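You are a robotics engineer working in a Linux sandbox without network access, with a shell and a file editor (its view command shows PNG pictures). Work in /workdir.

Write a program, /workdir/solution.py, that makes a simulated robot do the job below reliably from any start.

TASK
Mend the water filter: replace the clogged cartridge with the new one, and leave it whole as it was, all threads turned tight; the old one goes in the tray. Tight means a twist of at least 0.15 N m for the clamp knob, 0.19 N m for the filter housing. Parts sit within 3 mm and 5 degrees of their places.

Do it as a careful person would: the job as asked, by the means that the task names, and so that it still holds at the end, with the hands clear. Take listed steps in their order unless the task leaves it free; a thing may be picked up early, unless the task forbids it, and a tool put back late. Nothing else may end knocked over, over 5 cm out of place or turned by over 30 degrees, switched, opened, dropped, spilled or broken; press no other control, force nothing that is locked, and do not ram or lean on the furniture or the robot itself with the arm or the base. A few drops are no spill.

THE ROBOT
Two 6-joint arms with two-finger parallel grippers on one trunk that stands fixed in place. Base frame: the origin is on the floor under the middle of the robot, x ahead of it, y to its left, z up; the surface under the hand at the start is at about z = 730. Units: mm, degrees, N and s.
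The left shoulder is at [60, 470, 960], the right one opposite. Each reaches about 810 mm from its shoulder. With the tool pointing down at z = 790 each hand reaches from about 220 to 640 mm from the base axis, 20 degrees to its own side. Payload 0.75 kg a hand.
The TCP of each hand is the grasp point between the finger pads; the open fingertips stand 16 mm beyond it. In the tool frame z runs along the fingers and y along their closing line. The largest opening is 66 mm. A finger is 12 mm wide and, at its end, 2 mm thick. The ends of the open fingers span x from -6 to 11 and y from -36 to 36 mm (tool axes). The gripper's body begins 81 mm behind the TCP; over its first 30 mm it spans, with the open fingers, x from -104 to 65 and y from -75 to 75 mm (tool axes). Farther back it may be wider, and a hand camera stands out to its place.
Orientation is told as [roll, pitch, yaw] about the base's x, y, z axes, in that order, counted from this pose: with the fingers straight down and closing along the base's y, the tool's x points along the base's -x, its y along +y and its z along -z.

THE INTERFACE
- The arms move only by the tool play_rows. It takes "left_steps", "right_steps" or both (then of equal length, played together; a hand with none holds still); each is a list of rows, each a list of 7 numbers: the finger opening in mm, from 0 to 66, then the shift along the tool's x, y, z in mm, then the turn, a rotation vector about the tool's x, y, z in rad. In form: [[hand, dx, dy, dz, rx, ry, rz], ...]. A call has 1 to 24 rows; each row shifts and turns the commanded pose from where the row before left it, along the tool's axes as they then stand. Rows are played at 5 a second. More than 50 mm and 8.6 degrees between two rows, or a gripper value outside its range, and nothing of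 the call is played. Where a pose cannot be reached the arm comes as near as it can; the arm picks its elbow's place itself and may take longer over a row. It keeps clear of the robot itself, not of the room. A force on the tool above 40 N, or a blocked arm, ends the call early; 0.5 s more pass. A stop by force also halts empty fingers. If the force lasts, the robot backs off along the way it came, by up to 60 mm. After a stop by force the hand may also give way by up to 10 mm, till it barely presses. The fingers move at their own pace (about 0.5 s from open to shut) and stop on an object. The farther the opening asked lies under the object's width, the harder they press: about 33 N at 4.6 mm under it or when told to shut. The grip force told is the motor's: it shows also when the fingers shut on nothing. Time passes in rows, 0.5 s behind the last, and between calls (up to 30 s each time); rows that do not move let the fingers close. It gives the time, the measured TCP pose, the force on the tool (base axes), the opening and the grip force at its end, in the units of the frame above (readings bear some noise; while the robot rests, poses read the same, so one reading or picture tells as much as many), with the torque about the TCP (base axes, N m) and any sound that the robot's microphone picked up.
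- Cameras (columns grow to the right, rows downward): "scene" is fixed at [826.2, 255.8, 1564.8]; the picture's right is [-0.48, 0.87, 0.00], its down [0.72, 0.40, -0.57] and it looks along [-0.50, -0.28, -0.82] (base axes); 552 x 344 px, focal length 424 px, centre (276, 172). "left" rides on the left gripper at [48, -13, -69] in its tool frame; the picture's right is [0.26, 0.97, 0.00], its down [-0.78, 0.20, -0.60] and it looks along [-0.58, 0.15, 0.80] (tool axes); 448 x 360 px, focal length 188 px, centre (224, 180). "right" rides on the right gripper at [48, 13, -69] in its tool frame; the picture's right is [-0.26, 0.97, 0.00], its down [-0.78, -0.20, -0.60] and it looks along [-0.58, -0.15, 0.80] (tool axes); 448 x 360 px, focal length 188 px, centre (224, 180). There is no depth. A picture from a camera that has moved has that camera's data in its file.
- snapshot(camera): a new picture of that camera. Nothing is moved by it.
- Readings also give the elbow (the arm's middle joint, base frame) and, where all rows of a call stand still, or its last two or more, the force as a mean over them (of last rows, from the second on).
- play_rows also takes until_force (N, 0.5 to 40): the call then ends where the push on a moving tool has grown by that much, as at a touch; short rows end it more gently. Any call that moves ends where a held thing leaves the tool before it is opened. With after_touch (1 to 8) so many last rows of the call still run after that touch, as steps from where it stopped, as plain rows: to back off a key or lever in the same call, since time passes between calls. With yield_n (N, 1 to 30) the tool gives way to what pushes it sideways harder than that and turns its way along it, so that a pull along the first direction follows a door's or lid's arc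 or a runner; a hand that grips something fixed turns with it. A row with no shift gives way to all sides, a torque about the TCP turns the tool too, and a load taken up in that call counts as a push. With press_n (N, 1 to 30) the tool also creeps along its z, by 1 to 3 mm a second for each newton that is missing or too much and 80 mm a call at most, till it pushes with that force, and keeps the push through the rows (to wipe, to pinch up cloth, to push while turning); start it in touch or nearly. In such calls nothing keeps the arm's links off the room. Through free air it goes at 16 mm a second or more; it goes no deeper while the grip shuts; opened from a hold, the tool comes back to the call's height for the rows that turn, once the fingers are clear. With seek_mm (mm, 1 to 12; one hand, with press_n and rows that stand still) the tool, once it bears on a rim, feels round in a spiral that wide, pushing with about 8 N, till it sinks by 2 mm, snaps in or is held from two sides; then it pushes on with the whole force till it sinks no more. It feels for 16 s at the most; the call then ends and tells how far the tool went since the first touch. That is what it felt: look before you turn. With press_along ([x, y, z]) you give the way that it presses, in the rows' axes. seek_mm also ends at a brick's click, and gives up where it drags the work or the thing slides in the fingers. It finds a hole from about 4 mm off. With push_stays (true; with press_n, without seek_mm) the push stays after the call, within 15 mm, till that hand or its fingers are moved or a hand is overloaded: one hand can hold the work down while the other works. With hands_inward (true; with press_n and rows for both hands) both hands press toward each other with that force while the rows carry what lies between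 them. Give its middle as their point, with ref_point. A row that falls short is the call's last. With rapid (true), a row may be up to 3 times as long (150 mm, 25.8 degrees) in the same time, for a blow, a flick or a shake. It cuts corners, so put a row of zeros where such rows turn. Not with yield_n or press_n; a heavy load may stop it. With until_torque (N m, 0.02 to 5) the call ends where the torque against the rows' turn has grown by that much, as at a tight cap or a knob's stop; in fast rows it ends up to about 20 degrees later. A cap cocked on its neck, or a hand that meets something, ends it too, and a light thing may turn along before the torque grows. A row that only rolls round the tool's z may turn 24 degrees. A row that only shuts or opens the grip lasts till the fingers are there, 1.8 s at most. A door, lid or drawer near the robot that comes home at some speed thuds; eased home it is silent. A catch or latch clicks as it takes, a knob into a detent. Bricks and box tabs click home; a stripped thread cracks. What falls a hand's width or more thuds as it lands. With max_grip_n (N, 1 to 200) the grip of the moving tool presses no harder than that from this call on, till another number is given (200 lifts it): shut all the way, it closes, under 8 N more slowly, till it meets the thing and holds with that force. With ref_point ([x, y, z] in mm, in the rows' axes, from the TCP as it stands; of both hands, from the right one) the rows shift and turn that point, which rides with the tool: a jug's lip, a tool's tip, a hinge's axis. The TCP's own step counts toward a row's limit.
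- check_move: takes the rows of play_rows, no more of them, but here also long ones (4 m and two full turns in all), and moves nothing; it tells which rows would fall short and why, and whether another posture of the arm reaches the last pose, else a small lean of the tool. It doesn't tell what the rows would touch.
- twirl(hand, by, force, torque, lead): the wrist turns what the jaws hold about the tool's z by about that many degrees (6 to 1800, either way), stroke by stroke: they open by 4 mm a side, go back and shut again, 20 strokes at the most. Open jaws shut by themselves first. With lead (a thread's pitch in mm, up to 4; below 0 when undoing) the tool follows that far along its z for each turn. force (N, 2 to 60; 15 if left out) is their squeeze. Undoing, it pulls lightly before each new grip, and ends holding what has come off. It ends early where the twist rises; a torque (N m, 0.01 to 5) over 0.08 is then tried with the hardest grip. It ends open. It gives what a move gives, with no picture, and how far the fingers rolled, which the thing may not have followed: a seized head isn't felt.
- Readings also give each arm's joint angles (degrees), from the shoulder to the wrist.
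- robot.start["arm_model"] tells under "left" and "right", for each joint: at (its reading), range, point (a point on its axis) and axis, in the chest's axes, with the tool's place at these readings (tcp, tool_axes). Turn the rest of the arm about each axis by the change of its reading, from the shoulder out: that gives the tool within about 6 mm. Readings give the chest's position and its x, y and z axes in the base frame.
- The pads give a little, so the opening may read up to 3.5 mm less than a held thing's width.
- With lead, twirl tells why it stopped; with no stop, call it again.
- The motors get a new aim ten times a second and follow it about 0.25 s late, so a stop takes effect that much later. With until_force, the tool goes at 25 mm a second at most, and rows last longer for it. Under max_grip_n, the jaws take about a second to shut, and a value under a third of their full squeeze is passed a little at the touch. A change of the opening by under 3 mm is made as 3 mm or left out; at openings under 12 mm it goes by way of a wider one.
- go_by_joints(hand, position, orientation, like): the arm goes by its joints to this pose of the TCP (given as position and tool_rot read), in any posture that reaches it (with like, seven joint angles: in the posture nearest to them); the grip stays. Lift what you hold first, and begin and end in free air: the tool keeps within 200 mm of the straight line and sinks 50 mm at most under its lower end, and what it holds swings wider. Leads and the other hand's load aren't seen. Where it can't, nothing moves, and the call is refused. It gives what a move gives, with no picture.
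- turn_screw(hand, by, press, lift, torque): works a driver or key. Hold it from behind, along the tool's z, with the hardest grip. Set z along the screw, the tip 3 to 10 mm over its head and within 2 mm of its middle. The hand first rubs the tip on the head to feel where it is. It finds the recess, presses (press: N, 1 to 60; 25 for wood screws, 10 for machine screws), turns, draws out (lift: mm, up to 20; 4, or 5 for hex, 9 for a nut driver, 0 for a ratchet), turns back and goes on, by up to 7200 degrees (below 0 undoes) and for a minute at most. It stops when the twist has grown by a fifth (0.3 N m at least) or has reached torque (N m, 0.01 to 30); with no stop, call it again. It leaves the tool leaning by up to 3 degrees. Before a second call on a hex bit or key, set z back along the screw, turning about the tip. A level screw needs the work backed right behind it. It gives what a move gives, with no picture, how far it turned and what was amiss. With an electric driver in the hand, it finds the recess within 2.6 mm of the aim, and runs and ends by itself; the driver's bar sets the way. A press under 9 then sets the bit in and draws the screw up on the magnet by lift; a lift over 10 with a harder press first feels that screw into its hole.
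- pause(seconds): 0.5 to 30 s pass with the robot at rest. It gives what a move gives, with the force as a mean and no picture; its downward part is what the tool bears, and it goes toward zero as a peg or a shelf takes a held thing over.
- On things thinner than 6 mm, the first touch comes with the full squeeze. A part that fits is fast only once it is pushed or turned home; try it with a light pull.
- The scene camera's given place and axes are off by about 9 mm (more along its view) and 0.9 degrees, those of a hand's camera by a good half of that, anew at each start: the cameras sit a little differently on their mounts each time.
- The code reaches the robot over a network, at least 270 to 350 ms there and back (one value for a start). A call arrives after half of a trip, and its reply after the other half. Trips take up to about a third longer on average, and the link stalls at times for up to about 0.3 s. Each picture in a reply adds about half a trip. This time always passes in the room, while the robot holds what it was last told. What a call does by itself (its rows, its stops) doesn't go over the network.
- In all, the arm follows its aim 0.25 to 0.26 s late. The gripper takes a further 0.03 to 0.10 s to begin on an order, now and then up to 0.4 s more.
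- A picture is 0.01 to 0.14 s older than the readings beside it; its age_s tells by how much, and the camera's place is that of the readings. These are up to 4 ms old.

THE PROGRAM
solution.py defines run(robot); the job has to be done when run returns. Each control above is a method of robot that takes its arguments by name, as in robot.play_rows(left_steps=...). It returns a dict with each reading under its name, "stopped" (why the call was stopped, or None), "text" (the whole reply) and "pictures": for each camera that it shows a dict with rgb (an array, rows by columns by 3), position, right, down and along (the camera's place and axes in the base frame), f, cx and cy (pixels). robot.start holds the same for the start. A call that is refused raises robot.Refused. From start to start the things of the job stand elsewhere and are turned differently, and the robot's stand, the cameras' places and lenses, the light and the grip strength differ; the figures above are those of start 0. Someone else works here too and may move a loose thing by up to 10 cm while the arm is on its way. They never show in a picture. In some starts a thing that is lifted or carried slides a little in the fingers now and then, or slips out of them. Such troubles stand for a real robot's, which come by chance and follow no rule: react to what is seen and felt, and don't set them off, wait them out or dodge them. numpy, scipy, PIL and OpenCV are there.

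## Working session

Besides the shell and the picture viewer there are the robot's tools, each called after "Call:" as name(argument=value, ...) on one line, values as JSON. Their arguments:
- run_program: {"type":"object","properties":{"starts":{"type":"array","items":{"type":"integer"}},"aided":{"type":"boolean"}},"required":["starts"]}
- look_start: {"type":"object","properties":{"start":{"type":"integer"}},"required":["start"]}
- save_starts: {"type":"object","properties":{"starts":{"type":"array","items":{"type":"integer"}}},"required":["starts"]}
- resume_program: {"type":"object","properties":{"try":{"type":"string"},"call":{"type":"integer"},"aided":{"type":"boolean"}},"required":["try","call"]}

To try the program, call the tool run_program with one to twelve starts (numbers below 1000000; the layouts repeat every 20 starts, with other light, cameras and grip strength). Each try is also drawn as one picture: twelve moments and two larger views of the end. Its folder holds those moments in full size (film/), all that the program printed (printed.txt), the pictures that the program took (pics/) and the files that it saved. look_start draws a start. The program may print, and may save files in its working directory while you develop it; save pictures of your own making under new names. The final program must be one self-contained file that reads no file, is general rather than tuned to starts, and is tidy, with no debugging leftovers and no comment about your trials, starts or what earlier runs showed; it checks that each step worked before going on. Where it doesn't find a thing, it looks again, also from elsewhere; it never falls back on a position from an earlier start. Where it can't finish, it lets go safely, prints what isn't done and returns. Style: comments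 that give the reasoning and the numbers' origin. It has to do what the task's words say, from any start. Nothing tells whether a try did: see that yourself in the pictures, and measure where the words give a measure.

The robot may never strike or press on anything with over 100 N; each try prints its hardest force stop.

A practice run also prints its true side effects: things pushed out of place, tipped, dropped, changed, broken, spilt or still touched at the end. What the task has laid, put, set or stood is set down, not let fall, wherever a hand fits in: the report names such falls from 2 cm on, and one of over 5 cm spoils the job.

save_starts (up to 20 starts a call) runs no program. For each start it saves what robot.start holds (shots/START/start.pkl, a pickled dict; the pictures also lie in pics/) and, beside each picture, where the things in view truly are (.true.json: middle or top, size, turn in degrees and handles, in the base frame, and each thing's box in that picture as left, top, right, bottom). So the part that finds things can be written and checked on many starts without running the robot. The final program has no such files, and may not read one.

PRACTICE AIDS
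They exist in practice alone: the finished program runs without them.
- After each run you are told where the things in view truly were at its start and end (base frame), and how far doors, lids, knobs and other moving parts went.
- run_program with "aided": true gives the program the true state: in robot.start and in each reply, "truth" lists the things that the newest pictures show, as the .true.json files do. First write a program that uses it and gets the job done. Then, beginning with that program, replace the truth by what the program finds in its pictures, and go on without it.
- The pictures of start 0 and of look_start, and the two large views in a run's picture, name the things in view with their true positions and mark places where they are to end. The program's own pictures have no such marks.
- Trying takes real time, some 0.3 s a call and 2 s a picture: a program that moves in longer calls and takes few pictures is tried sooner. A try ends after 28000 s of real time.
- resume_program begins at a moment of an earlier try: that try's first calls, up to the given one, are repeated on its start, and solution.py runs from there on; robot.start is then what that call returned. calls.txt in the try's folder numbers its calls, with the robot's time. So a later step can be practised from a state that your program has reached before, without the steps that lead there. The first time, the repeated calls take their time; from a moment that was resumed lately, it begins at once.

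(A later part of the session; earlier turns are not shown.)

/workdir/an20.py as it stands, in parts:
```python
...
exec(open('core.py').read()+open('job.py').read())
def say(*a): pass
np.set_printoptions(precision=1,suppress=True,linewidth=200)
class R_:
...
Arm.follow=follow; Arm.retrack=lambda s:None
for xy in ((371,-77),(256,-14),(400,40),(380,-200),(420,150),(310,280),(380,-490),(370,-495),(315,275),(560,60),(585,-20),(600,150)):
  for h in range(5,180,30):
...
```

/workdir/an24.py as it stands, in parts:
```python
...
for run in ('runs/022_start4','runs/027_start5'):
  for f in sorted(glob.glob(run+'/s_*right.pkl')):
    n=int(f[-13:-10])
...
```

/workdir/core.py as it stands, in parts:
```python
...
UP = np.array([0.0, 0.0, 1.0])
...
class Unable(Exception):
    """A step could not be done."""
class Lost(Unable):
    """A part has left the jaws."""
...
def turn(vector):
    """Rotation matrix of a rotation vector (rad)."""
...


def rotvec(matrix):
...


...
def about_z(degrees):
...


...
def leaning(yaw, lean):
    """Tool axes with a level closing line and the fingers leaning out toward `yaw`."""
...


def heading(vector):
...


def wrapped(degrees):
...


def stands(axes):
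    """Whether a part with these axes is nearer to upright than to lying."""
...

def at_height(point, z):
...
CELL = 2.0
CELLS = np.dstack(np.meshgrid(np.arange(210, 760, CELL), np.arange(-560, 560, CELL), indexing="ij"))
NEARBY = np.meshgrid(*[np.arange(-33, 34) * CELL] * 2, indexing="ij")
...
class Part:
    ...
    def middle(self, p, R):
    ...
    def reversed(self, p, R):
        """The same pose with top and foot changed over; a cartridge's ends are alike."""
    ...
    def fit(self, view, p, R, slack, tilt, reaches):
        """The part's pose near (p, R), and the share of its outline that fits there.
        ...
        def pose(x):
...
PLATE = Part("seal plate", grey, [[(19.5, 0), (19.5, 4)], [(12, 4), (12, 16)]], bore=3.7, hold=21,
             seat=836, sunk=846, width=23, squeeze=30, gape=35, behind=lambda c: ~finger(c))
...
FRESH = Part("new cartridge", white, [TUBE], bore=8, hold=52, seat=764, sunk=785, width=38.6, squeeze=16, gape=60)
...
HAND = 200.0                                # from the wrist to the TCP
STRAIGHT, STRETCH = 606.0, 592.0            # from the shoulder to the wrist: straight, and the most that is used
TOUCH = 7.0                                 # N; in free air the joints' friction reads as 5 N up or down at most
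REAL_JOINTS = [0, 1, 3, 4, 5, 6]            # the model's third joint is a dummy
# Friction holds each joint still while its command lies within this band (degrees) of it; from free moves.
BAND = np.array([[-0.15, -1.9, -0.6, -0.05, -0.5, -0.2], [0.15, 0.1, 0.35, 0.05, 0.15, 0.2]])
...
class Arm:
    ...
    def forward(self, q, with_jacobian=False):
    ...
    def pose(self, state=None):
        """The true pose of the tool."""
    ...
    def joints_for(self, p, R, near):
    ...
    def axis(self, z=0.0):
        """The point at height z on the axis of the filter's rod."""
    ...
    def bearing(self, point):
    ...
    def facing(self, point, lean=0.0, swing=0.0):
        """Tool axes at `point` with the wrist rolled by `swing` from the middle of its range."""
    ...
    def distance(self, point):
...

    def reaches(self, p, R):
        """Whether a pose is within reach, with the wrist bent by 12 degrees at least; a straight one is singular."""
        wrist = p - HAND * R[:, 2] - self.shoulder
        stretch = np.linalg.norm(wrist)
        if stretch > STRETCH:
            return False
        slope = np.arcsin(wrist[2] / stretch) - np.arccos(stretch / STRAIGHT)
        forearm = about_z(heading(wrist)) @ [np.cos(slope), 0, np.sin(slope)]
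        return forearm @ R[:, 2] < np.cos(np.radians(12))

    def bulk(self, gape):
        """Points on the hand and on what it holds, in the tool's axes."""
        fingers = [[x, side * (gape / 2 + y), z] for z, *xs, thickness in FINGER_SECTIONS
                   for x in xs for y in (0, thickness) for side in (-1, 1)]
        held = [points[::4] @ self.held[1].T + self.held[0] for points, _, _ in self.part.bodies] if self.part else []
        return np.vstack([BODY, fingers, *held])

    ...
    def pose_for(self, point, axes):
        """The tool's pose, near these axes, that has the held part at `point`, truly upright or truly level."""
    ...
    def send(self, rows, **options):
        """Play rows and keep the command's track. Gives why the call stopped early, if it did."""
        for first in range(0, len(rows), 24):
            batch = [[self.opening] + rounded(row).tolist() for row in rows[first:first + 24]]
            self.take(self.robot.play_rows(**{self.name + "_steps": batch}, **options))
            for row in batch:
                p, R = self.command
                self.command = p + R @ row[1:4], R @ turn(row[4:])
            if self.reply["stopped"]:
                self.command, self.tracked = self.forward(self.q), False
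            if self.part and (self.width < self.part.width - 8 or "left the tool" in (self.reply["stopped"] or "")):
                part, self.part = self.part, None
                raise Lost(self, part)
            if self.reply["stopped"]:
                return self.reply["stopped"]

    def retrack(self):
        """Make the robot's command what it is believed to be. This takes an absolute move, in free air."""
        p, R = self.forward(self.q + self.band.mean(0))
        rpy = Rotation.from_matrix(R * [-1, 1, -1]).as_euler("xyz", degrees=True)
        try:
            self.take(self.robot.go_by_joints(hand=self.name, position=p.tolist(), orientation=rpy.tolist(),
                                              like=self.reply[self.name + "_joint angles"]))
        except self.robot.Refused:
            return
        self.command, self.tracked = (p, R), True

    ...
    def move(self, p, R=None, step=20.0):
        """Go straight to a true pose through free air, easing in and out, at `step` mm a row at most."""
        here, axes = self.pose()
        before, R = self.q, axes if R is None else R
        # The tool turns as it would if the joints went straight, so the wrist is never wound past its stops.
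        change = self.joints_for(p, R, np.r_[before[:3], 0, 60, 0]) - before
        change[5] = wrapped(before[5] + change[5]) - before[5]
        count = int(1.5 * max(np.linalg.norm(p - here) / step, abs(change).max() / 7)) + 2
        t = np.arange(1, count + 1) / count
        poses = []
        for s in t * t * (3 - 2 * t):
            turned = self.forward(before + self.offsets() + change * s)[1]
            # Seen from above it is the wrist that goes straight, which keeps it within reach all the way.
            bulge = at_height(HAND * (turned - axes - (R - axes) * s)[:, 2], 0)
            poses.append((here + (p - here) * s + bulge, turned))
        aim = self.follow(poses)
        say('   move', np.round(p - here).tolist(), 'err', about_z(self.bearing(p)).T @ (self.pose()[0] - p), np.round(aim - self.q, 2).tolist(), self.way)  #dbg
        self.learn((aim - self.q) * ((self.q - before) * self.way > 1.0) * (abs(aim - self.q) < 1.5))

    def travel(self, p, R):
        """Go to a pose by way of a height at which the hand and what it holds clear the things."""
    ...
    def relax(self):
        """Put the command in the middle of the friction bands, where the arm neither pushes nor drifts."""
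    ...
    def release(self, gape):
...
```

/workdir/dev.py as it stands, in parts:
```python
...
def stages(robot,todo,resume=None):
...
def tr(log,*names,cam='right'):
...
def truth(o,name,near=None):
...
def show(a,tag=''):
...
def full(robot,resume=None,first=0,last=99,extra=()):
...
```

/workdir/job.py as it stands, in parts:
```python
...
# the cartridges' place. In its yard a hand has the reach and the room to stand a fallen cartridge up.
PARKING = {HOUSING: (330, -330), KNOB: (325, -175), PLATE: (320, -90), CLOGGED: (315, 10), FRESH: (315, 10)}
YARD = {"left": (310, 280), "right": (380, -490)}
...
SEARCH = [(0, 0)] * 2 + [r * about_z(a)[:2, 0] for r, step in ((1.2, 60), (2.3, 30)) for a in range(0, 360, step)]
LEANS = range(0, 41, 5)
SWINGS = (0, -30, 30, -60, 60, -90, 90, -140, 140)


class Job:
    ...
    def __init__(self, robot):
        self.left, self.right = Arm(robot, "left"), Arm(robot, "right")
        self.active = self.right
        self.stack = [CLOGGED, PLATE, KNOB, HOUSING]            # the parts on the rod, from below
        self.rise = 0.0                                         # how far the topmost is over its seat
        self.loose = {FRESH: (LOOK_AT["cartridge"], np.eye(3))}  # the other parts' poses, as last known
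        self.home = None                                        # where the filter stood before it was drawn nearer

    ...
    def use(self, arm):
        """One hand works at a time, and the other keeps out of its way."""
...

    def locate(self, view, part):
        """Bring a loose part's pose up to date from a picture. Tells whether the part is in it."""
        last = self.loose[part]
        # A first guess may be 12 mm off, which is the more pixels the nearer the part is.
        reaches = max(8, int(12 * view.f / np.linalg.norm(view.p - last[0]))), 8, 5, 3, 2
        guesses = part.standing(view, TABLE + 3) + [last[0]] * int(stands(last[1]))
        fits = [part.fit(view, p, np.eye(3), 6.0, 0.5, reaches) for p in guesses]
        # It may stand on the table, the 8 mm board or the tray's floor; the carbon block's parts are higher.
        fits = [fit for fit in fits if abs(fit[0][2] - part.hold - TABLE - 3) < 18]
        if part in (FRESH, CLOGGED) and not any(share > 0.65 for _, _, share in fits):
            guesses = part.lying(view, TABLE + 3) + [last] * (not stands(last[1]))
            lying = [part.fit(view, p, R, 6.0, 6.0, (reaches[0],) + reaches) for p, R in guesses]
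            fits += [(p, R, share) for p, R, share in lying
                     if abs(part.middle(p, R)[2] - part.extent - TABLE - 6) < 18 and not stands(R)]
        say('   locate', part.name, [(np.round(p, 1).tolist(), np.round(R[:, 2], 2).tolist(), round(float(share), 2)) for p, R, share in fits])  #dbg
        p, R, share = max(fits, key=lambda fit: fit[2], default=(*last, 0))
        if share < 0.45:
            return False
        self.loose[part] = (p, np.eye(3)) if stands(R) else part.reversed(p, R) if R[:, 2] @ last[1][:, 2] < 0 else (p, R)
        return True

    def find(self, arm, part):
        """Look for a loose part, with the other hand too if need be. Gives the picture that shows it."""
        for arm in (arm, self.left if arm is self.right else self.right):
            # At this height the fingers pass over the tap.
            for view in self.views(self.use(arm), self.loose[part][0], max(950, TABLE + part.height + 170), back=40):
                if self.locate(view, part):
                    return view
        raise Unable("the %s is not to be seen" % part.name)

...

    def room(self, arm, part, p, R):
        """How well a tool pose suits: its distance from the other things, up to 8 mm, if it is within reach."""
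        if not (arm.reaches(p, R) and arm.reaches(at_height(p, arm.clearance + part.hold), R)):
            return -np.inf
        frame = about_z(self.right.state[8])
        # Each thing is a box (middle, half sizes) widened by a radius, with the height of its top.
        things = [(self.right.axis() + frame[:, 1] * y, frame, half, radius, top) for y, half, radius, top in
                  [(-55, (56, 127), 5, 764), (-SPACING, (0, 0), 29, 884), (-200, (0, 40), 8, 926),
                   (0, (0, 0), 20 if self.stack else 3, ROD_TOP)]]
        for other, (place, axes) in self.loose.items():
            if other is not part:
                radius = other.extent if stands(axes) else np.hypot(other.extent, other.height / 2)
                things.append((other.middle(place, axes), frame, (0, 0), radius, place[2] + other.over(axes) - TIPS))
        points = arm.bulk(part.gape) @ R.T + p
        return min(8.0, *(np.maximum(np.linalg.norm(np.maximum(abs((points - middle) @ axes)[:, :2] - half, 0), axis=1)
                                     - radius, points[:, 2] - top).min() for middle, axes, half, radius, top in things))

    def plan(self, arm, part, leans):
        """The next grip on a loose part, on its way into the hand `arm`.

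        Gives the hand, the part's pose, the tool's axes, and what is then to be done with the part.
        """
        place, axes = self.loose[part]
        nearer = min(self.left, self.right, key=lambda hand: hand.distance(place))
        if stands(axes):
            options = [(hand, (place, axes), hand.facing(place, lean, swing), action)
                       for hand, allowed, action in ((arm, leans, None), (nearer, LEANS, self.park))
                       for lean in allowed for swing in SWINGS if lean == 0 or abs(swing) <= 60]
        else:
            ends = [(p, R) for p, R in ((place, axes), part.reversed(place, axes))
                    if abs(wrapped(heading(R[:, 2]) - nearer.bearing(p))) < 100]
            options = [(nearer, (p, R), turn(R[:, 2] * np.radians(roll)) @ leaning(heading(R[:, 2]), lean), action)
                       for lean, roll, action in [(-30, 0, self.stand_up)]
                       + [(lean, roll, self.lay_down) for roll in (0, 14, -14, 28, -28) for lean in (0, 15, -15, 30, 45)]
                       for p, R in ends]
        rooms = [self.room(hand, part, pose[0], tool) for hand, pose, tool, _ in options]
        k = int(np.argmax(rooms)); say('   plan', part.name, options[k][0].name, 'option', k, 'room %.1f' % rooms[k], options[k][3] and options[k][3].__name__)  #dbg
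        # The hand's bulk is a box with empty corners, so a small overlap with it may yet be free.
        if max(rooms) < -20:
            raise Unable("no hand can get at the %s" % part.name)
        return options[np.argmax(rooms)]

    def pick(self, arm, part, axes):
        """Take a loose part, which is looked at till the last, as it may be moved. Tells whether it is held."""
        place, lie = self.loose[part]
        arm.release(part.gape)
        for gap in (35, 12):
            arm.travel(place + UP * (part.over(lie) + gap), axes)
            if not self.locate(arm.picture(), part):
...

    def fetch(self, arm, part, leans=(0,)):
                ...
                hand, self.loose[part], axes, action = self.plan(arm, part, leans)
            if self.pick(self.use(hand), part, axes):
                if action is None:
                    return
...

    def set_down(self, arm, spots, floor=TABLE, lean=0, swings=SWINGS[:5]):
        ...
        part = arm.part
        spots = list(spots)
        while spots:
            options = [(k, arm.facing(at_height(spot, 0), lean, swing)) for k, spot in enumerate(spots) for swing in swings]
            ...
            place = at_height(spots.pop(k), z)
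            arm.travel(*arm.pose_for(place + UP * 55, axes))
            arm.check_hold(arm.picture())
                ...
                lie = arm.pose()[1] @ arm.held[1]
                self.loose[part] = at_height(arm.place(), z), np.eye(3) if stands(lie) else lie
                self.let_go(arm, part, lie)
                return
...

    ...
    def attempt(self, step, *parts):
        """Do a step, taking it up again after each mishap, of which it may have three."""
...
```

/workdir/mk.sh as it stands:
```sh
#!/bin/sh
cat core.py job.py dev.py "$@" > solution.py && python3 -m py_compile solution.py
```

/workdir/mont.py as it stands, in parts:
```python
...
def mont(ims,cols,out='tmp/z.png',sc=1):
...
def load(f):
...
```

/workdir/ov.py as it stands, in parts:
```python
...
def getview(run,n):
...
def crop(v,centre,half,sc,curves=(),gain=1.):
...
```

```bash
cd /workdir && python3 - <<'E'
s=open('core.py').read()
old=s[s.index("    def reaches(self, p, R):"):s.index("    def bulk(self, gape):")]
new='''    def posture(self, p, R):
        """The joint angles for a pose, with the wrist bent the usual way and not wound up."""
        q = self.joints_for(p, R, np.r_[self.q[:3], 0, 60, 0])
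        return np.r_[q[:5], wrapped(q[5])]

    def reaches(self, p, R, gape):
        """Whether a pose is within reach, off the joints' stops and clear of the robot's own shelf."""
        if np.linalg.norm(p - HAND * R[:, 2] - self.shoulder) > STRETCH:
            return False
        try:
            q = self.posture(p, R)
        except Unable:
            return False
        p, R = self.forward(q)
        x, _, z = (self.bulk(gape) @ R.T + p).T
        return ((q > RANGE[0]) & (q < RANGE[1])).all() and not ((x < SHELF_FRONT) & (z < SHELF_TOP)).any()

'''
s=s.replace(old,new)
s=s.replace('''STRAIGHT, STRETCH = 606.0, 592.0            # from the shoulder to the wrist: straight, and the most that is used
''','''STRETCH = 592.0                             # from the shoulder to the wrist at most; a straight arm spans 606
SHELF_FRONT, SHELF_TOP = 186.0, 842.0       # of the shelf under the shoulders, as check_move has it, and 5 mm more
''')
s=s.replace('''# Friction holds each joint''','''# The joints' ranges less a few degrees. The wrist stays bent one way, since a straight one is singular.
RANGE = np.array([[-170, -100, 5, -170, 12, -166], [170, 68, 172, 170, 122, 166]])
# Friction holds each joint''')
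s=s.replace('''        change = self.joints_for(p, R, np.r_[before[:3], 0, 60, 0]) - before
        change[5] = wrapped(before[5] + change[5]) - before[5]
''','''        change = self.posture(p, R) - before
''')
old=s[s.index('''            if self.reply["stopped"]:
                self.command, self.tracked'''):s.index("    def retrack(self):")]
new='''            stopped = self.reply["stopped"] or ("short of its aim" if "out of reach" in self.reply["text"] else "")
            if stopped:
                self.command, self.tracked = self.forward(self.q), False
            if self.part and (self.width < self.part.width - 8 or "left the tool" in stopped):
                part, self.part = self.part, None
                raise Lost(self, part)
            if stopped:
                return stopped

'''
s=s.replace(old,new)
s=s.replace("np.arange(210, 760, CELL)","np.arange(160, 760, CELL)")
open('core.py','w').write(s)

s=open('job.py').read()
s=s.replace("CLOGGED: (315, 10), FRESH: (315, 10)}","CLOGGED: (335, 0), FRESH: (335, 0)}").replace("KNOB: (325, -175), PLATE: (320, -90)","KNOB: (325, -180), PLATE: (320, -95)")
s=s.replace('''        self.home = None    ''','''        self.missed = []                                        # the grips that have failed since the last good one
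        self.home = None    ''')
old=s[s.index("        say('   locate'"):s.index("    def find(self, arm, part):")]
new='''        say('   locate', part.name, [(np.round(p, 1).tolist(), np.round(R[:, 2], 2).tolist(), round(float(share), 2)) for p, R, share in sorted(fits, key=lambda f: -f[2])[:2]])  #dbg
        # The white base has edges like a cartridge's. Away from where the part was, more has to fit.
        fits = [(p, R, share + 0.15 * (np.linalg.norm(part.middle(p, R) - part.middle(*last)) < 30))
                for p, R, share in fits if not self.on_base(part.middle(p, R))]
        p, R, share = max(fits, key=lambda fit: fit[2], default=(*last, 0))
        if share < 0.6:
            return False
        self.loose[part] = (p, np.eye(3)) if stands(R) else part.reversed(p, R) if R[:, 2] @ last[1][:, 2] < 0 else (p, R)
        return True

'''
s=s.replace(old,new)
s=s.replace('''    def locate(self, view, part):''','''    def on_base(self, point):
        x, y, _ = (point - self.right.axis()) @ about_z(self.right.state[8])
        return abs(x) < 60 and -187 < y < 77

    def locate(self, view, part):''')
old=s[s.index("    def room(self, arm, part, p, R):"):s.index("        frame = about_z(self.right.state[8])\n")]
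new='''    def room(self, arm, part, p, R):
        """How well a tool pose suits: its distance from the other things, up to AMPLE, if it is within reach."""
        if not all(arm.reaches(point, R, part.gape) for point in (p, at_height(p, arm.clearance + part.hold))):
            return -np.inf
'''
s=s.replace(old,new).replace("return min(8.0, *(np.maximum","return min(AMPLE, *(np.maximum")
old=s[s.index("        place, axes = self.loose[part]\n        nearer"):s.index("    def pick(self, arm, part, axes):")]
new='''        place, axes = self.loose[part]
        hands = sorted((self.left, self.right), key=lambda hand: hand.distance(place))
        if stands(axes):
            options = [(hand, (place, axes), hand.facing(place, lean, swing), action)
                       for hand, allowed, action in [(arm, leans, None)] + [(hand, LEANS, self.park) for hand in hands]
                       for lean in allowed for swing in SWINGS if lean == 0 or abs(swing) <= 60]
        else:
            ends = sorted([(place, axes), part.reversed(place, axes)],
                          key=lambda end: abs(wrapped(heading(end[1][:, 2]) - hands[0].bearing(place))))
            tilts = [(-30, 0, self.stand_up)] + [(lean, roll, self.lay_down)
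                                                 for roll in (0, 14, -14, 28, -28) for lean in (0, 15, -15, 30, 45)]
            options = [(hand, (p, R), turn(R[:, 2] * np.radians(roll)) @ leaning(heading(R[:, 2]), lean), action)
                       for hand in hands for lean, roll, action in tilts for p, R in ends]

        def room(hand, pose, tool, _):
            tried = any(np.linalg.norm(p - pose[0]) < 15 and np.linalg.norm(rotvec(R.T @ tool)) < 0.2 for p, R in self.missed)
            return self.room(hand, part, pose[0], tool) - 6 * tried

        option = roomiest(options, room)
        say('   plan', part.name, option and (option[0].name, [o is option for o in options].index(True), 'room %.1f' % room(*option), option[3] and option[3].__name__))  #dbg
        if option is None:
            raise Unable("no hand can get at the %s" % part.name)
        return option

'''
s=s.replace(old,new)
s=s.replace('''            if self.pick(self.use(hand), part, axes):
                if action is None:''','''            self.missed.append((self.loose[part][0], axes))
            if self.pick(self.use(hand), part, axes):
                self.missed.clear()
                if action is None:''')
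old=s[s.index("        spots = list(spots)\n"):s.index("            arm.travel(*arm.pose_for(place + UP * 55, axes))")]
new='''        upright = stands(leaning(0, lean) @ arm.held[1])
        z = floor + (part.hold if upright else part.extent)
        options = [(place, arm.facing(place, lean, swing)) for place in (at_height(spot, z) for spot in spots) for swing in swings]
        while option := roomiest(options, lambda place, axes: self.room(arm, part, *arm.pose_for(place, axes))):
            place, axes = option
            say('   set down', part.name, place, 'option', [o is option for o in options].index(True), 'room %.1f' % self.room(arm, part, *arm.pose_for(place, axes)))  #dbg
            options = [other for other in options if other[0] is not place]
'''
s=s.replace(old,new)
s=s.replace("np.eye(3) if stands(lie) else lie\n","np.eye(3) if upright else lie\n")
s=s.replace('''LEANS = range(0, 41, 5)
SWINGS = (0, -30, 30, -60, 60, -90, 90, -140, 140)

''','''LEANS = (*range(0, 41, 5), -15, -30)
SWINGS = (0, -30, 30, -60, 60, -90, 90, -140, 140)
AMPLE = 8.0                 # so much room round the hand covers the errors of seeing and moving


def roomiest(options, room):
    """The first option with ample room, or else the one with the most.

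    The hand's bulk is a box with empty corners, so an overlap of up to 20 mm with it may yet be free.
    """
    best, most = None, -20.0
    for option in options:
        if most < AMPLE and (found := room(*option)) > most:
            best, most = option, found
    return best

''')
open('job.py','w').write(s)
s=open('an20.py').read()
s=s.replace("def say(*a): pass","def say(*a): pass\nimport time")
s=s.replace("for xy in ((371,-77),(256,-14)","for xy in ((229,-71),(215,20),(371,-77),(256,-14)")
open('an20.py','w').write(s)
E
python3 --version; time python3 an20.py | awk '/no hand|\(2[12]|\(371|\(585/' | cut -c1-150
```

```text
Python 3.13.15
(229, -71) 5 r stand_up sw -62 room -inf 8 min [ -31.4   -9.3   75.5   -0.    71.2 -156.5] max [ 56.6  46.8 126.2  48.3  94.7  49.5   7.3] bend 71
(229, -71) 35 r stand_up sw -32 room -inf 8 min [ -31.4   -9.3   63.5   -0.    76.9 -156.5] max [ 61.2  52.1 127.3  48.3 107.4  27.1   7.7] bend 77
(229, -71) 65 r lay_down sw -2 room 8 8 min [ -3.5  -7.1  89.9  -0.   30.3 -34.3] max [ 54.7  39.7 126.8  35.   77.6  80.    5.1] bend 30
(229, -71) 95 r lay_down sw 28 room 8 8 min [ -3.5  -7.1  76.4  -0.   30.3 -50.1] max [ 57.2  45.8 126.8  23.3  93.2  80.    5.3] bend 30
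(229, -71) 125 r stand_up sw -118 room 8 8 min [ -31.4   -9.3  105.7   -0.    37.6 -156.5] max [ 49.9  40.9 128.   52.5  93.4  89.1   7.2] bend 38
(229, -71) 155 r lay_down sw -88 room 8 8 min [-12.4  -7.8  88.6  -0.   37.9  -0. ] max [ 56.   37.3 124.4  23.6  77.6  77.7   5.6] bend 38
(215, 20) 5 l stand_up sw 76 room -inf 8 min [   9.    -9.    73.3    0.    69.8 -157.3] max [ 60.   50.1 118.7  48.1  86.7  58.7   7. ] bend 70
(215, 20) 35 no hand can get at the new cartridge
(215, 20) 65 no hand can get at the new cartridge
(215, 20) 95 no hand can get at the new cartridge
(215, 20) 125 l lay_down sw 11 room 8 8 min [27.4 -9.  56.3  0.  37.3 -0. ] max [ 63.9  55.7 125.6  23.9  92.2  62.2   5.3] bend 37
(215, 20) 155 l stand_up sw 43 room 8 8 min [   9.    -9.    42.     0.    76.4 -157.3] max [ 61.5  64.2 118.7  48.1 108.4  38.5   7. ] bend 76
(371, -77) 5 r lay_down sw -47 room -13 8 min [  5.7  -6.5  80.1 -29.5  31.6  -0. ] max [ 56.2  41.2 128.4  -0.   77.6 114.9   6.4] bend 32
(371, -77) 35 r lay_down sw -17 room -10 8 min [-3.6 -7.2 67.6 -0.  30.2 -0. ] max [ 51.6  45.6 127.3   0.1  81.7  79.9   5.1] bend 30
(371, -77) 65 r lay_down sw 6 room 4 8 min [-12.5  -8.   55.2 -28.6  37.6  -0. ] max [ 62.3  56.  124.9  23.7  98.3  65.5   4.4] bend 38
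(371, -77) 95 r lay_down sw 40 room 4 8 min [-12.4  -7.9  65.3 -22.8  37.7 -31.5] max [ 59.4  48.8 124.7  23.7  86.   65.6   4.7] bend 38
(371, -77) 125 r stand_up sw 73 room -1 8 min [ -31.4   -9.3   55.7  -27.5   75.6 -156.5] max [ 61.9  55.4 124.8  48.3  97.6  -0.    7. ] bend 76
(371, -77) 155 r lay_down sw 103 room -5 8 min [  -3.6   -7.2   67.6   -0.1   30.2 -103.4] max [ 51.6  45.6 127.3   0.1  81.6  79.9   6.8] bend 30
(585, -20) 5 r lay_down sw 136 room -5 8 min [ -12.5   -8.    36.    -0.    37.6 -156.3] max [ 38.1  63.2 124.9  23.7  77.6  65.5   6.9] bend 38
(585, -20) 35 r lay_down sw -6 room 2 8 min [ 21.6  -6.3  53.4 -57.7  15.5  -0. ] max [ 42.   61.9 125.9  -0.   77.9 153.9   6.7] bend 16
(585, -20) 65 r lay_down sw 24 room 2 8 min [ 21.6  -6.3  45.  -57.7  30.5 -63. ] max [ 34.7  65.4 125.9  44.7  77.9 153.9   6.7] bend 30
(585, -20) 95 r lay_down sw -116 room -5 8 min [-12.2  -7.7  37.6  -3.9  35.2  -0. ] max [ 39.   62.7 123.9  23.5  77.6 122.8   6.3] bend 35
(585, -20) 125 no hand can get at the new cartridge
(585, -20) 155 no hand can get at the new cartridge
real	0m14.084s
user	0m14.133s
sys	0m0.091s
```

```bash
cd /workdir && cat > x.py <<'E'
def drop(a,xy,swing,lean=55):
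    p=at_height(xy,800); a.travel(p+UP*40,a.facing(p,lean,swing)); a.move(p); a.release(66); a.move(p+UP*60); a.relax()
    a.robot.pause(seconds=2); tr(a.robot,'new cartridge',cam=a.name)
def run(robot):
    F='job.attempt(job.fetch,r,FRESH); tr(log,"new cartridge"); show(r)'
    stages(robot,[('f','job.missed=[];'+F),
      ('g','drop(r,(385,-60),-100); job.loose[FRESH]=np.array([385,-60,782.]),np.eye(3)'),('h',F),
      ('i','drop(r,(290,-60),-60,50); job.loose[FRESH]=np.array([290,-60,782.]),np.eye(3)'),('j',F)],'028_start8/state_e.pkl')
E
./mk.sh x.py; cat > sh.sh <<'E'
#!/bin/sh
grep -v "move \[\|creep to\| look True\|confirm\|STATE\|undo\|   off\|hold .* 0.0 share" runs/$1/out.txt | sed 's/ \[\[-\?[0-9.]*, -\?[0-9.]*, -\?[0-9.]*, -\?[0-9.]*, -\?[0-9.]*, -\?[0-9.]*\], .*//; s/\(creep blocked at [0-9.]*\).*\(\[[^[]*\]\)\]$/\1 \2/; s/, /,/g; s/-\?0\.0,-\?0\.0,1\.0/up/g' | grep -v '^    \|^  File' | cut -c1-${2:-130}
E
```

```text
(no output)
```

Call:
resume_program(try="028_start8", call=181, aided=true)

```text
start 8: the program ran to its end; ended at 854 s after 319 calls; force stops 0; side effects: filter cartridge is still touched; picture: runs/030_start8/film.png
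truly, at the start (base frame, mm): water filter base middle [534.0, -196.0, 828.0], turned -92.0 degrees; new cartridge middle [525.0, 70.0, 774.0], turned -90.0 degrees; seal plate middle [537.0, -119.0, 844.0], turned -92.0 degrees; carbon block middle [533.0, -219.0, 800.0], turned -92.0 degrees; seal plate middle [533.0, -219.0, 844.0], turned -92.0 degrees; filter housing middle [537.0, -119.0, 824.0], turned -92.0 degrees; filter housing middle [533.0, -219.0, 824.0], turned -92.0 degrees; clogged cartridge middle [537.0, -119.0, 800.0], turned -92.0 degrees; filter scrap top [548.0, 241.0, 734.0], turned -90.0 degrees; cartridge board middle [525.0, 70.0, 734.0], turned -90.0 degrees; tray middle [548.0, 241.0, 746.0], turned -90.0 degrees
truly, at the end (base frame, mm): water filter base middle [534.0, -196.0, 828.0], turned -92.0 degrees; new cartridge middle [374.0, -493.0, 777.0], turned -168.0 degrees; seal plate middle [537.0, -119.0, 844.0], turned -92.0 degrees; carbon block middle [533.0, -219.0, 800.0], turned -92.0 degrees; seal plate middle [533.0, -219.0, 844.0], turned -92.0 degrees; filter housing middle [537.0, -119.0, 824.0], turned -92.0 degrees; filter housing middle [533.0, -219.0, 824.0], turned -92.0 degrees; clogged cartridge middle [537.0, -119.0, 800.0], turned -92.0 degrees; filter scrap top [548.0, 241.0, 734.0], turned -90.0 degrees; tray middle [548.0, 241.0, 746.0], turned -90.0 degrees; cartridge board middle [525.0, 70.0, 734.0], turned -90.0 degrees
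Mishap: the new cartridge slipped out of the right hand
```

```bash
cd /workdir && ./sh.sh 030_start8 | grep -v "locate.*,\(0\.[6-9][0-9]*\|1\.0\))" | head -70
```

```text
===== f job.missed=[];job.attempt(job.fetch,r,FRESH); tr(log,"new ca
   plan new cartridge ('right',2,'room 8.0','lay_down')
   set down new cartridge [ 380. -490.  750.] option 0 room 8.0
MISHAP the new cartridge slipped out of the right hand 210
   plan new cartridge ('right',1,'room 8.0','stand_up')
   set down new cartridge [ 380. -490.  782.] option 0 room 8.0
   creep blocked at 788.6 [0.2,0.2,1.3,8.6]
   plan new cartridge ('right',0,'room 8.0',None)
   TRUE new cartridge [374.0,-492.0,776.0] 14.0 179
288  r p [ 382.2 -491.5  795.3] r [-0.5 -1.  -3.3] F [-0.5  0.  -4.7] T [-0.01,-0.2,0.05] w 38.1 g 16.3  
===== g drop(r,(385,-60),-100); job.loose[FRESH]=np.array([385,-60,7
   TRUE new cartridge [379.0,-41.0,750.0] 41.0 90
===== h job.attempt(job.fetch,r,FRESH); tr(log,"new cartridge"); sho
   plan new cartridge ('right',2,'room 8.0','lay_down')
   set down new cartridge [ 380. -490.  750.] option 0 room 8.0
   creep blocked at 751.8 [1.9,0.1,3.1,14.4]
   plan new cartridge ('right',0,'room 8.0','stand_up')
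   set down new cartridge [ 380. -490.  782.] option 0 room 8.0
   creep blocked at 788.2 [-0.0,1.1,1.1,8.5]
   plan new cartridge ('right',0,'room 8.0',None)
   TRUE new cartridge [375.0,-490.0,776.0] -45.0 179
415  r p [ 382.2 -488.5  795.8] r [-0.3 -1.1 -3.2] F [ 3.9 -0.4 -6.2] T [-0.02,-0.14,-0.01] w 38.1 g 15.4  
===== i drop(r,(290,-60),-60,50); job.loose[FRESH]=np.array([290,-60
   TRUE new cartridge [270.0,-8.0,750.0] 84.0 90
===== j job.attempt(job.fetch,r,FRESH); tr(log,"new cartridge"); sho
   plan new cartridge ('right',0,'room 8.0','stand_up')
   set down new cartridge [ 380. -490.  782.] option 0 room 8.0
   creep blocked at 787.8 [1.0,0.1,3.1,11.9]
   plan new cartridge ('right',0,'room 8.0',None)
   TRUE new cartridge [374.0,-493.0,777.0] -168.0 1
500  r p [ 380.9 -492.2  795.4] r [-0.9 -0.4 -3.6] F [ 1.2 -0.6 -6.3] T [0.02,-0.17,-0.08] w 38.1 g 15.7  
```

```bash
cd /workdir; cat > an25.py <<'E'
from ov import *
ims=[]
for run in ('runs/030_start8',):
  for f in sorted(glob.glob(run+'/s_*right.pkl')):
    n=int(f[-13:-10]); v,a,o=getview(run,n); t=truth(o,'new cartridge')
    if t is None or o['part']: continue
    d=np.linalg.norm(v.p-t['centre'])
    if d<165: print(n,t['centre'],t['yaw'],t['tilt'],round(d)); c=np.array(t['centre'])+[6,0,0]; im=crop(v,c,80,2); cv2.putText(im,f"{n} {t['yaw']} {t['tilt']}",(3,15),0,.5,(0,255,255),1); ims.append(im)
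mont(ims[:16],4)
E
python3 an25.py | wc -l; python3 -c "
import json;print([t for t in json.load(open('/workdir/shots/8/pics/000_scene.true.json' if __import__('os').path.exists('/workdir/shots/8/pics/000_scene.true.json') else __import__('glob').glob('/workdir/shots/8/**/*scene.true.json',recursive=True)[0]))['things'] if 'new' in t['name']])" 2>&1 | tail -1 | cut -c1-600
```

```text
16
[{'name': 'new cartridge', 'centre': [525.0, 70.0, 774.0], 'size': [40.0, 40.0, 72.0], 'yaw': -90.0, 'tilt': 0, 'foot_top_z': [738.0, 810.0], 'box': [325, 221, 351, 261]}]
```

View /workdir/tmp/z.png

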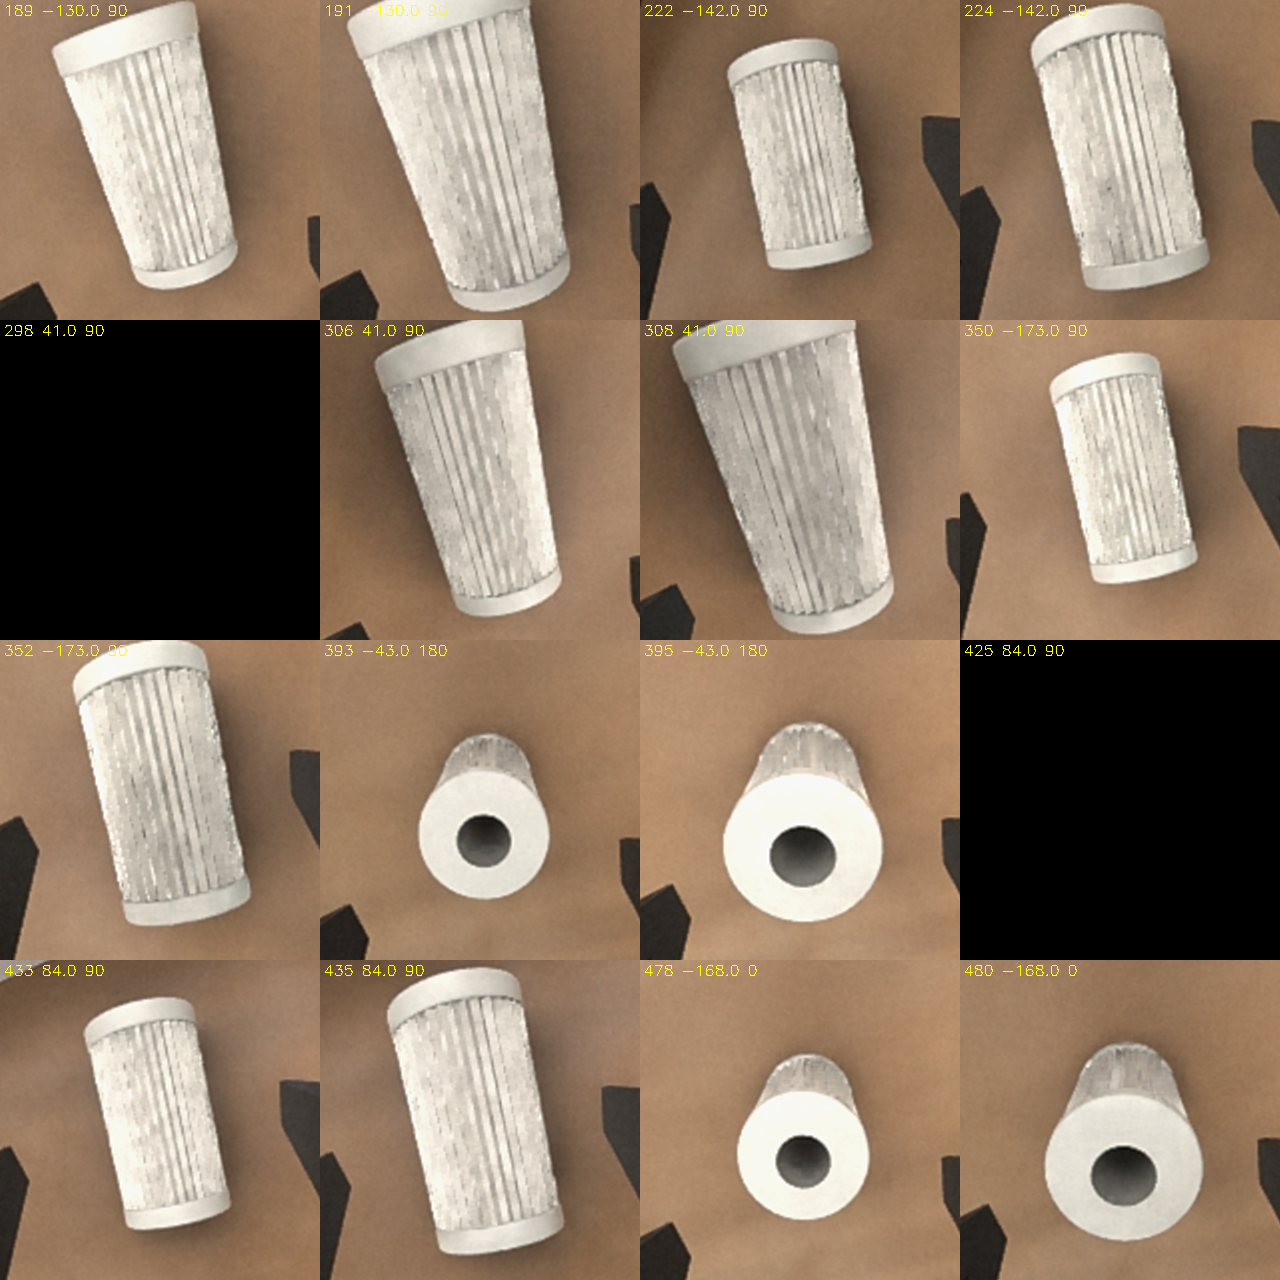

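```bash
cd /workdir; cat > x.py <<'E'
def run(robot):
    full(robot)
E
./mk.sh x.py
cat > sum.sh <<'E'
#!/bin/sh
for d in runs/$1*; do echo "== $d"; grep "MISHAP\|hold .* [1-9][0-9]*\.0 share\|^Trace\|Error\|Unable\|foot at\|rise \|camera off\|in tray\|look False\|plan \|confirm False" $d/out.txt | sed 's/ off \[.*\] (/ (/; s/ tilt.*//; s/^ *//; s/\(\.[0-9]\)[0-9]\{4,\}/\1/; s/new cartridge/NEW/; s/clogged cartridge/OLD/; s/clamp //; s/seal //; s/, /,/g' | grep -v "plan [a-zA-Z]* ('right',0,'room 8.0',None)" | cut -c1-110 | tr '\n' '|'; echo; awk '/^# /{if(t)printf "[%s] ",t; t=""} /twist/{t=t" "$2} END{print "["t"]"}' $d/out.txt | sed 's/ 0\./ /g'; done
E
chmod +x sum.sh
```

```text
(no output)
```

Call:
run_program(starts=[21,43,60,87], aided=true)

```text
start 21: the program ran to its end; ended at 1434 s after 918 calls; force stops 0; side effects: none; picture: runs/031_start21/film.png
truly, at the start (base frame, mm): water filter base middle [531.0, -172.0, 828.0], turned -87.0 degrees; new cartridge middle [525.0, 70.0, 774.0], turned -90.0 degrees; seal plate middle [527.0, -95.0, 844.0], turned -87.0 degrees; carbon block middle [532.0, -195.0, 800.0], turned -87.0 degrees; seal plate middle [532.0, -195.0, 844.0], turned -87.0 degrees; filter housing middle [527.0, -95.0, 824.0], turned -87.0 degrees; filter housing middle [532.0, -195.0, 824.0], turned -87.0 degrees; clogged cartridge middle [527.0, -95.0, 800.0], turned -87.0 degrees; filter scrap top [550.0, 220.0, 734.0], turned -90.0 degrees; cartridge board middle [525.0, 70.0, 734.0], turned -90.0 degrees; tray middle [550.0, 220.0, 746.0], turned -90.0 degrees
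truly, at the end (base frame, mm): water filter base middle [547.0, -173.0, 828.0], turned -79.0 degrees; new cartridge middle [532.0, -98.0, 800.0], turned -137.0 degrees; seal plate middle [533.0, -97.0, 844.0], turned -96.0 degrees; carbon block middle [551.0, -196.0, 800.0], turned -79.0 degrees; seal plate middle [551.0, -196.0, 844.0], turned -79.0 degrees; filter housing middle [533.0, -98.0, 824.0], turned -76.0 degrees; clamp knob middle [551.0, -196.0, 861.0], turned -79.0 degrees; filter housing middle [551.0, -196.0, 824.0], turned -77.0 degrees; clogged cartridge middle [538.0, 231.0, 770.0], turned -14.0 degrees; filter scrap top [550.0, 220.0, 734.0], turned -90.0 degrees; tray middle [550.0, 220.0, 746.0], turned -90.0 degrees; cartridge board middle [525.0, 70.0, 734.0], turned -90.0 degrees
Mishap: the housing slipped out of the right hand
Done 918 1434.2

start 43: the program ran to its end; ended at 1346 s after 846 calls; force stops 0; side effects: none; picture: runs/031_start43/film.png
truly, at the start (base frame, mm): water filter base middle [485.0, -183.0, 828.0], turned -90.0 degrees; new cartridge middle [475.0, 70.0, 774.0], turned -90.0 degrees; seal plate middle [485.0, -106.0, 844.0], turned -90.0 degrees; carbon block middle [485.0, -206.0, 800.0], turned -90.0 degrees; seal plate middle [485.0, -206.0, 844.0], turned -90.0 degrees; filter housing middle [485.0, -106.0, 824.0], turned -90.0 degrees; filter housing middle [485.0, -206.0, 824.0], turned -90.0 degrees; clogged cartridge middle [485.0, -106.0, 800.0], turned -90.0 degrees; filter scrap top [500.0, 220.0, 734.0], turned -90.0 degrees; cartridge board middle [475.0, 70.0, 734.0], turned -90.0 degrees; tray middle [500.0, 220.0, 746.0], turned -90.0 degrees
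truly, at the end (base frame, mm): water filter base middle [496.0, -186.0, 828.0], turned -91.0 degrees; new cartridge middle [497.0, -109.0, 800.0], turned -145.0 degrees; seal plate middle [497.0, -109.0, 844.0], turned -106.0 degrees; carbon block middle [495.0, -209.0, 800.0], turned -91.0 degrees; seal plate middle [495.0, -209.0, 844.0], turned -91.0 degrees; filter housing middle [497.0, -109.0, 824.0], turned -37.0 degrees; clamp knob middle [495.0, -209.0, 861.0], turned -91.0 degrees; filter housing middle [495.0, -209.0, 824.0], turned -91.0 degrees; clogged cartridge middle [499.0, 226.0, 770.0], turned -34.0 degrees; filter scrap top [500.0, 220.0, 734.0], turned -90.0 degrees; tray middle [500.0, 220.0, 746.0], turned -90.0 degrees; cartridge board middle [475.0, 70.0, 734.0], turned -90.0 degrees
Done 846 1345.6

start 60: the program ran to its end; ended at 1396 s after 883 calls; force stops 0; side effects: none; picture: runs/031_start60/film.png
truly, at the start (base frame, mm): water filter base middle [479.0, -117.0, 828.0], turned -91.0 degrees; new cartridge middle [475.0, 120.0, 774.0], turned -90.0 degrees; seal plate middle [480.0, -40.0, 844.0], turned -91.0 degrees; carbon block middle [479.0, -140.0, 800.0], turned -91.0 degrees; seal plate middle [479.0, -140.0, 844.0], turned -91.0 degrees; filter housing middle [480.0, -40.0, 824.0], turned -91.0 degrees; filter housing middle [479.0, -140.0, 824.0], turned -91.0 degrees; clogged cartridge middle [480.0, -40.0, 800.0], turned -91.0 degrees; filter scrap top [500.0, 270.0, 734.0], turned -90.0 degrees; cartridge board middle [475.0, 120.0, 734.0], turned -90.0 degrees; tray middle [500.0, 270.0, 746.0], turned -90.0 degrees
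truly, at the end (base frame, mm): water filter base middle [495.0, -120.0, 828.0], turned -88.0 degrees; new cartridge middle [493.0, -42.0, 800.0], turned -145.0 degrees; carbon block middle [496.0, -143.0, 800.0], turned -88.0 degrees; seal plate middle [496.0, -143.0, 844.0], turned -88.0 degrees; filter housing middle [492.0, -43.0, 824.0], turned -6.0 degrees; clamp knob middle [496.0, -143.0, 861.0], turned -88.0 degrees; filter housing middle [496.0, -143.0, 824.0], turned -88.0 degrees; clogged cartridge middle [495.0, 276.0, 770.0], turned -23.0 degrees; filter scrap top [500.0, 270.0, 734.0], turned -90.0 degrees; tray middle [500.0, 270.0, 746.0], turned -90.0 degrees; cartridge board middle [475.0, 120.0, 734.0], turned -90.0 degrees
Done 883 1396.0

start 87: the program ran to its end; ended at 1326 s after 855 calls; force stops 0; side effects: none; picture: runs/031_start87/film.png
truly, at the start (base frame, mm): water filter base middle [481.0, -131.0, 828.0], turned -89.0 degrees; new cartridge middle [475.0, 120.0, 774.0], turned -90.0 degrees; seal plate middle [479.0, -53.0, 844.0], turned -89.0 degrees; carbon block middle [482.0, -153.0, 800.0], turned -89.0 degrees; seal plate middle [482.0, -153.0, 844.0], turned -89.0 degrees; filter housing middle [479.0, -53.0, 824.0], turned -89.0 degrees; filter housing middle [482.0, -153.0, 824.0], turned -89.0 degrees; clogged cartridge middle [479.0, -53.0, 800.0], turned -89.0 degrees; filter scrap top [500.0, 270.0, 734.0], turned -90.0 degrees; cartridge board middle [475.0, 120.0, 734.0], turned -90.0 degrees; tray middle [500.0, 270.0, 746.0], turned -90.0 degrees
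truly, at the end (base frame, mm): water filter base middle [496.0, -133.0, 828.0], turned -84.0 degrees; new cartridge middle [488.0, -56.0, 800.0], turned -145.0 degrees; seal plate middle [488.0, -56.0, 844.0], turned -102.0 degrees; carbon block middle [498.0, -156.0, 800.0], turned -84.0 degrees; seal plate middle [498.0, -156.0, 844.0], turned -84.0 degrees; filter housing middle [488.0, -56.0, 824.0], turned -49.0 degrees; clamp knob middle [498.0, -156.0, 861.0], turned -84.0 degrees; filter housing middle [498.0, -156.0, 824.0], turned -84.0 degrees; clogged cartridge middle [501.0, 276.0, 770.0], turned -23.0 degrees; filter scrap top [500.0, 270.0, 734.0], turned -90.0 degrees; tray middle [500.0, 270.0, 746.0], turned -90.0 degrees; cartridge board middle [475.0, 120.0, 734.0], turned -90.0 degrees
Done 855 1326.0
```

```bash
cd /workdir; ./sum.sh 031
```

```text
== runs/031_start21
camera off [-0.6,0.27] [0.014]|MISHAP the housing slipped out of the right hand 122|plan OLD ('left',0,'room 8.0',None)|hold OLD 6.0 share 0.34 [-2.23,0.34,3.74]|in tray by 58.0|plan NEW ('left',23,'room 8.0','park')|foot at 773.1 (0,0)|567 rise NEW None share 0.21|587 rise NEW 0.4 share 0.46|foot at 838.0 (0,0)|hold knob 6.0 share 0.60 [-2.7,-0.51,6.79]|foot at 857.7 (0,0)|724 rise knob -0.9 share 0.66|731 rise knob -1.5 share 0.69|foot at 774.3 (0,0)|846 rise housing -0.1 share 0.61|
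[ 21 24 29 30 30 38] [ 20 24 25 24 25 27 27 29 29 33 33 36 39 35 39 38 39 39 38 51] [ 29 34 31 40]
== runs/031_start43
camera off [-0.19,-0.56] [0.009]|plan OLD ('left',0,'room 8.0',None)|in tray by 62.0|plan NEW ('left',9,'room 8.0','park')|foot at 765.3 (0,0)|507 rise NEW 1.2 share 0.42|foot at 837.2 (0,0)|plan knob ('right',2,'room 8.0',None)|foot at 858.4 (0,0)|650 rise knob 0.7 share 0.63|foot at 774.0 (0,0)|772 rise housing -0.0 share 0.59|
[ 12 20 27 34 33 37] [ 11 12 14 12 19 18 22 25 25 23 23 28 23 31 25 30 30 34 36 37 39 35 35 36 39 36 39 63] [ 17 49]
== runs/031_start60
camera off [-1.81,0.43] [0.04]|plan OLD ('left',0,'room 8.0',None)|plan OLD ('left',0,'room 8.0',None)|in tray by 62.0|plan NEW ('left',9,'room 8.0','park')|foot at 764.6 (0,0)|488 rise NEW 1.0 share 0.39|foot at 854.2 (0,0)|foot at 867.1 (0,0)|foot at 854.3 off [  0.9   0.1 875.3] [1.2 0. ]|foot at 854.2 off [  1.6  -0.1 875.2] [0.6 1. ]|foot at 854.4 off [  0.8  -0.  875.4] [-0.6  1. ]|foot at 867.8 off [ -2.6   2.3 888.8] [-1.2  0. ]|foot at 867.6 off [ -0.4   0.4 888.6] [-0.6 -1. ]|foot at 838.1 off [  1.4  -1.4 859.1] [ 0.6 -1. ]|plan knob ('right',1,'room 8.0',None)|foot at 865.2 (0,0)|foot at 865.5 (0,0)|foot at 857.6 off [  1.6  -1.1 874.6] [1.2 0. ]|728 rise knob -0.8 share 0.75|foot at 774.5 (0,0)|829 rise housing 0.0 share 0.58|
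[ 06 19 25 31 31 33 34] [ 21 24 31 29 32 28 32 34 33 35 34 40] [ 12 22 28 28 40]
== runs/031_start87
camera off [-0.93,0.84] [0.063]|plan OLD ('left',0,'room 8.0',None)|in tray by 62.0|plan NEW ('left',9,'room 8.0','park')|hold NEW 6.0 share 0.47 [1.62,-0.02,0.44]|foot at 765.0 (0,0)|499 rise NEW 1.4 share 0.42|foot at 854.0 (0,0)|foot at 853.9 (0,0)|foot at 837.6 off [  1.8   0.5 858.6] [1.2 0. ]|foot at 865.4 (0,0)|foot at 857.4 (0,0)|704 rise knob -0.5 share 0.79|hold housing 6.0 share 0.60 [-1.91,-0.5,-1.42]|foot at 774.1 (0,0)|803 rise housing -0.3 share 0.59|
[ 27 26 32 33 38] [ 18 30 33 31 35 36 35 35 39] [ 10 31 34 38 39 42]
```

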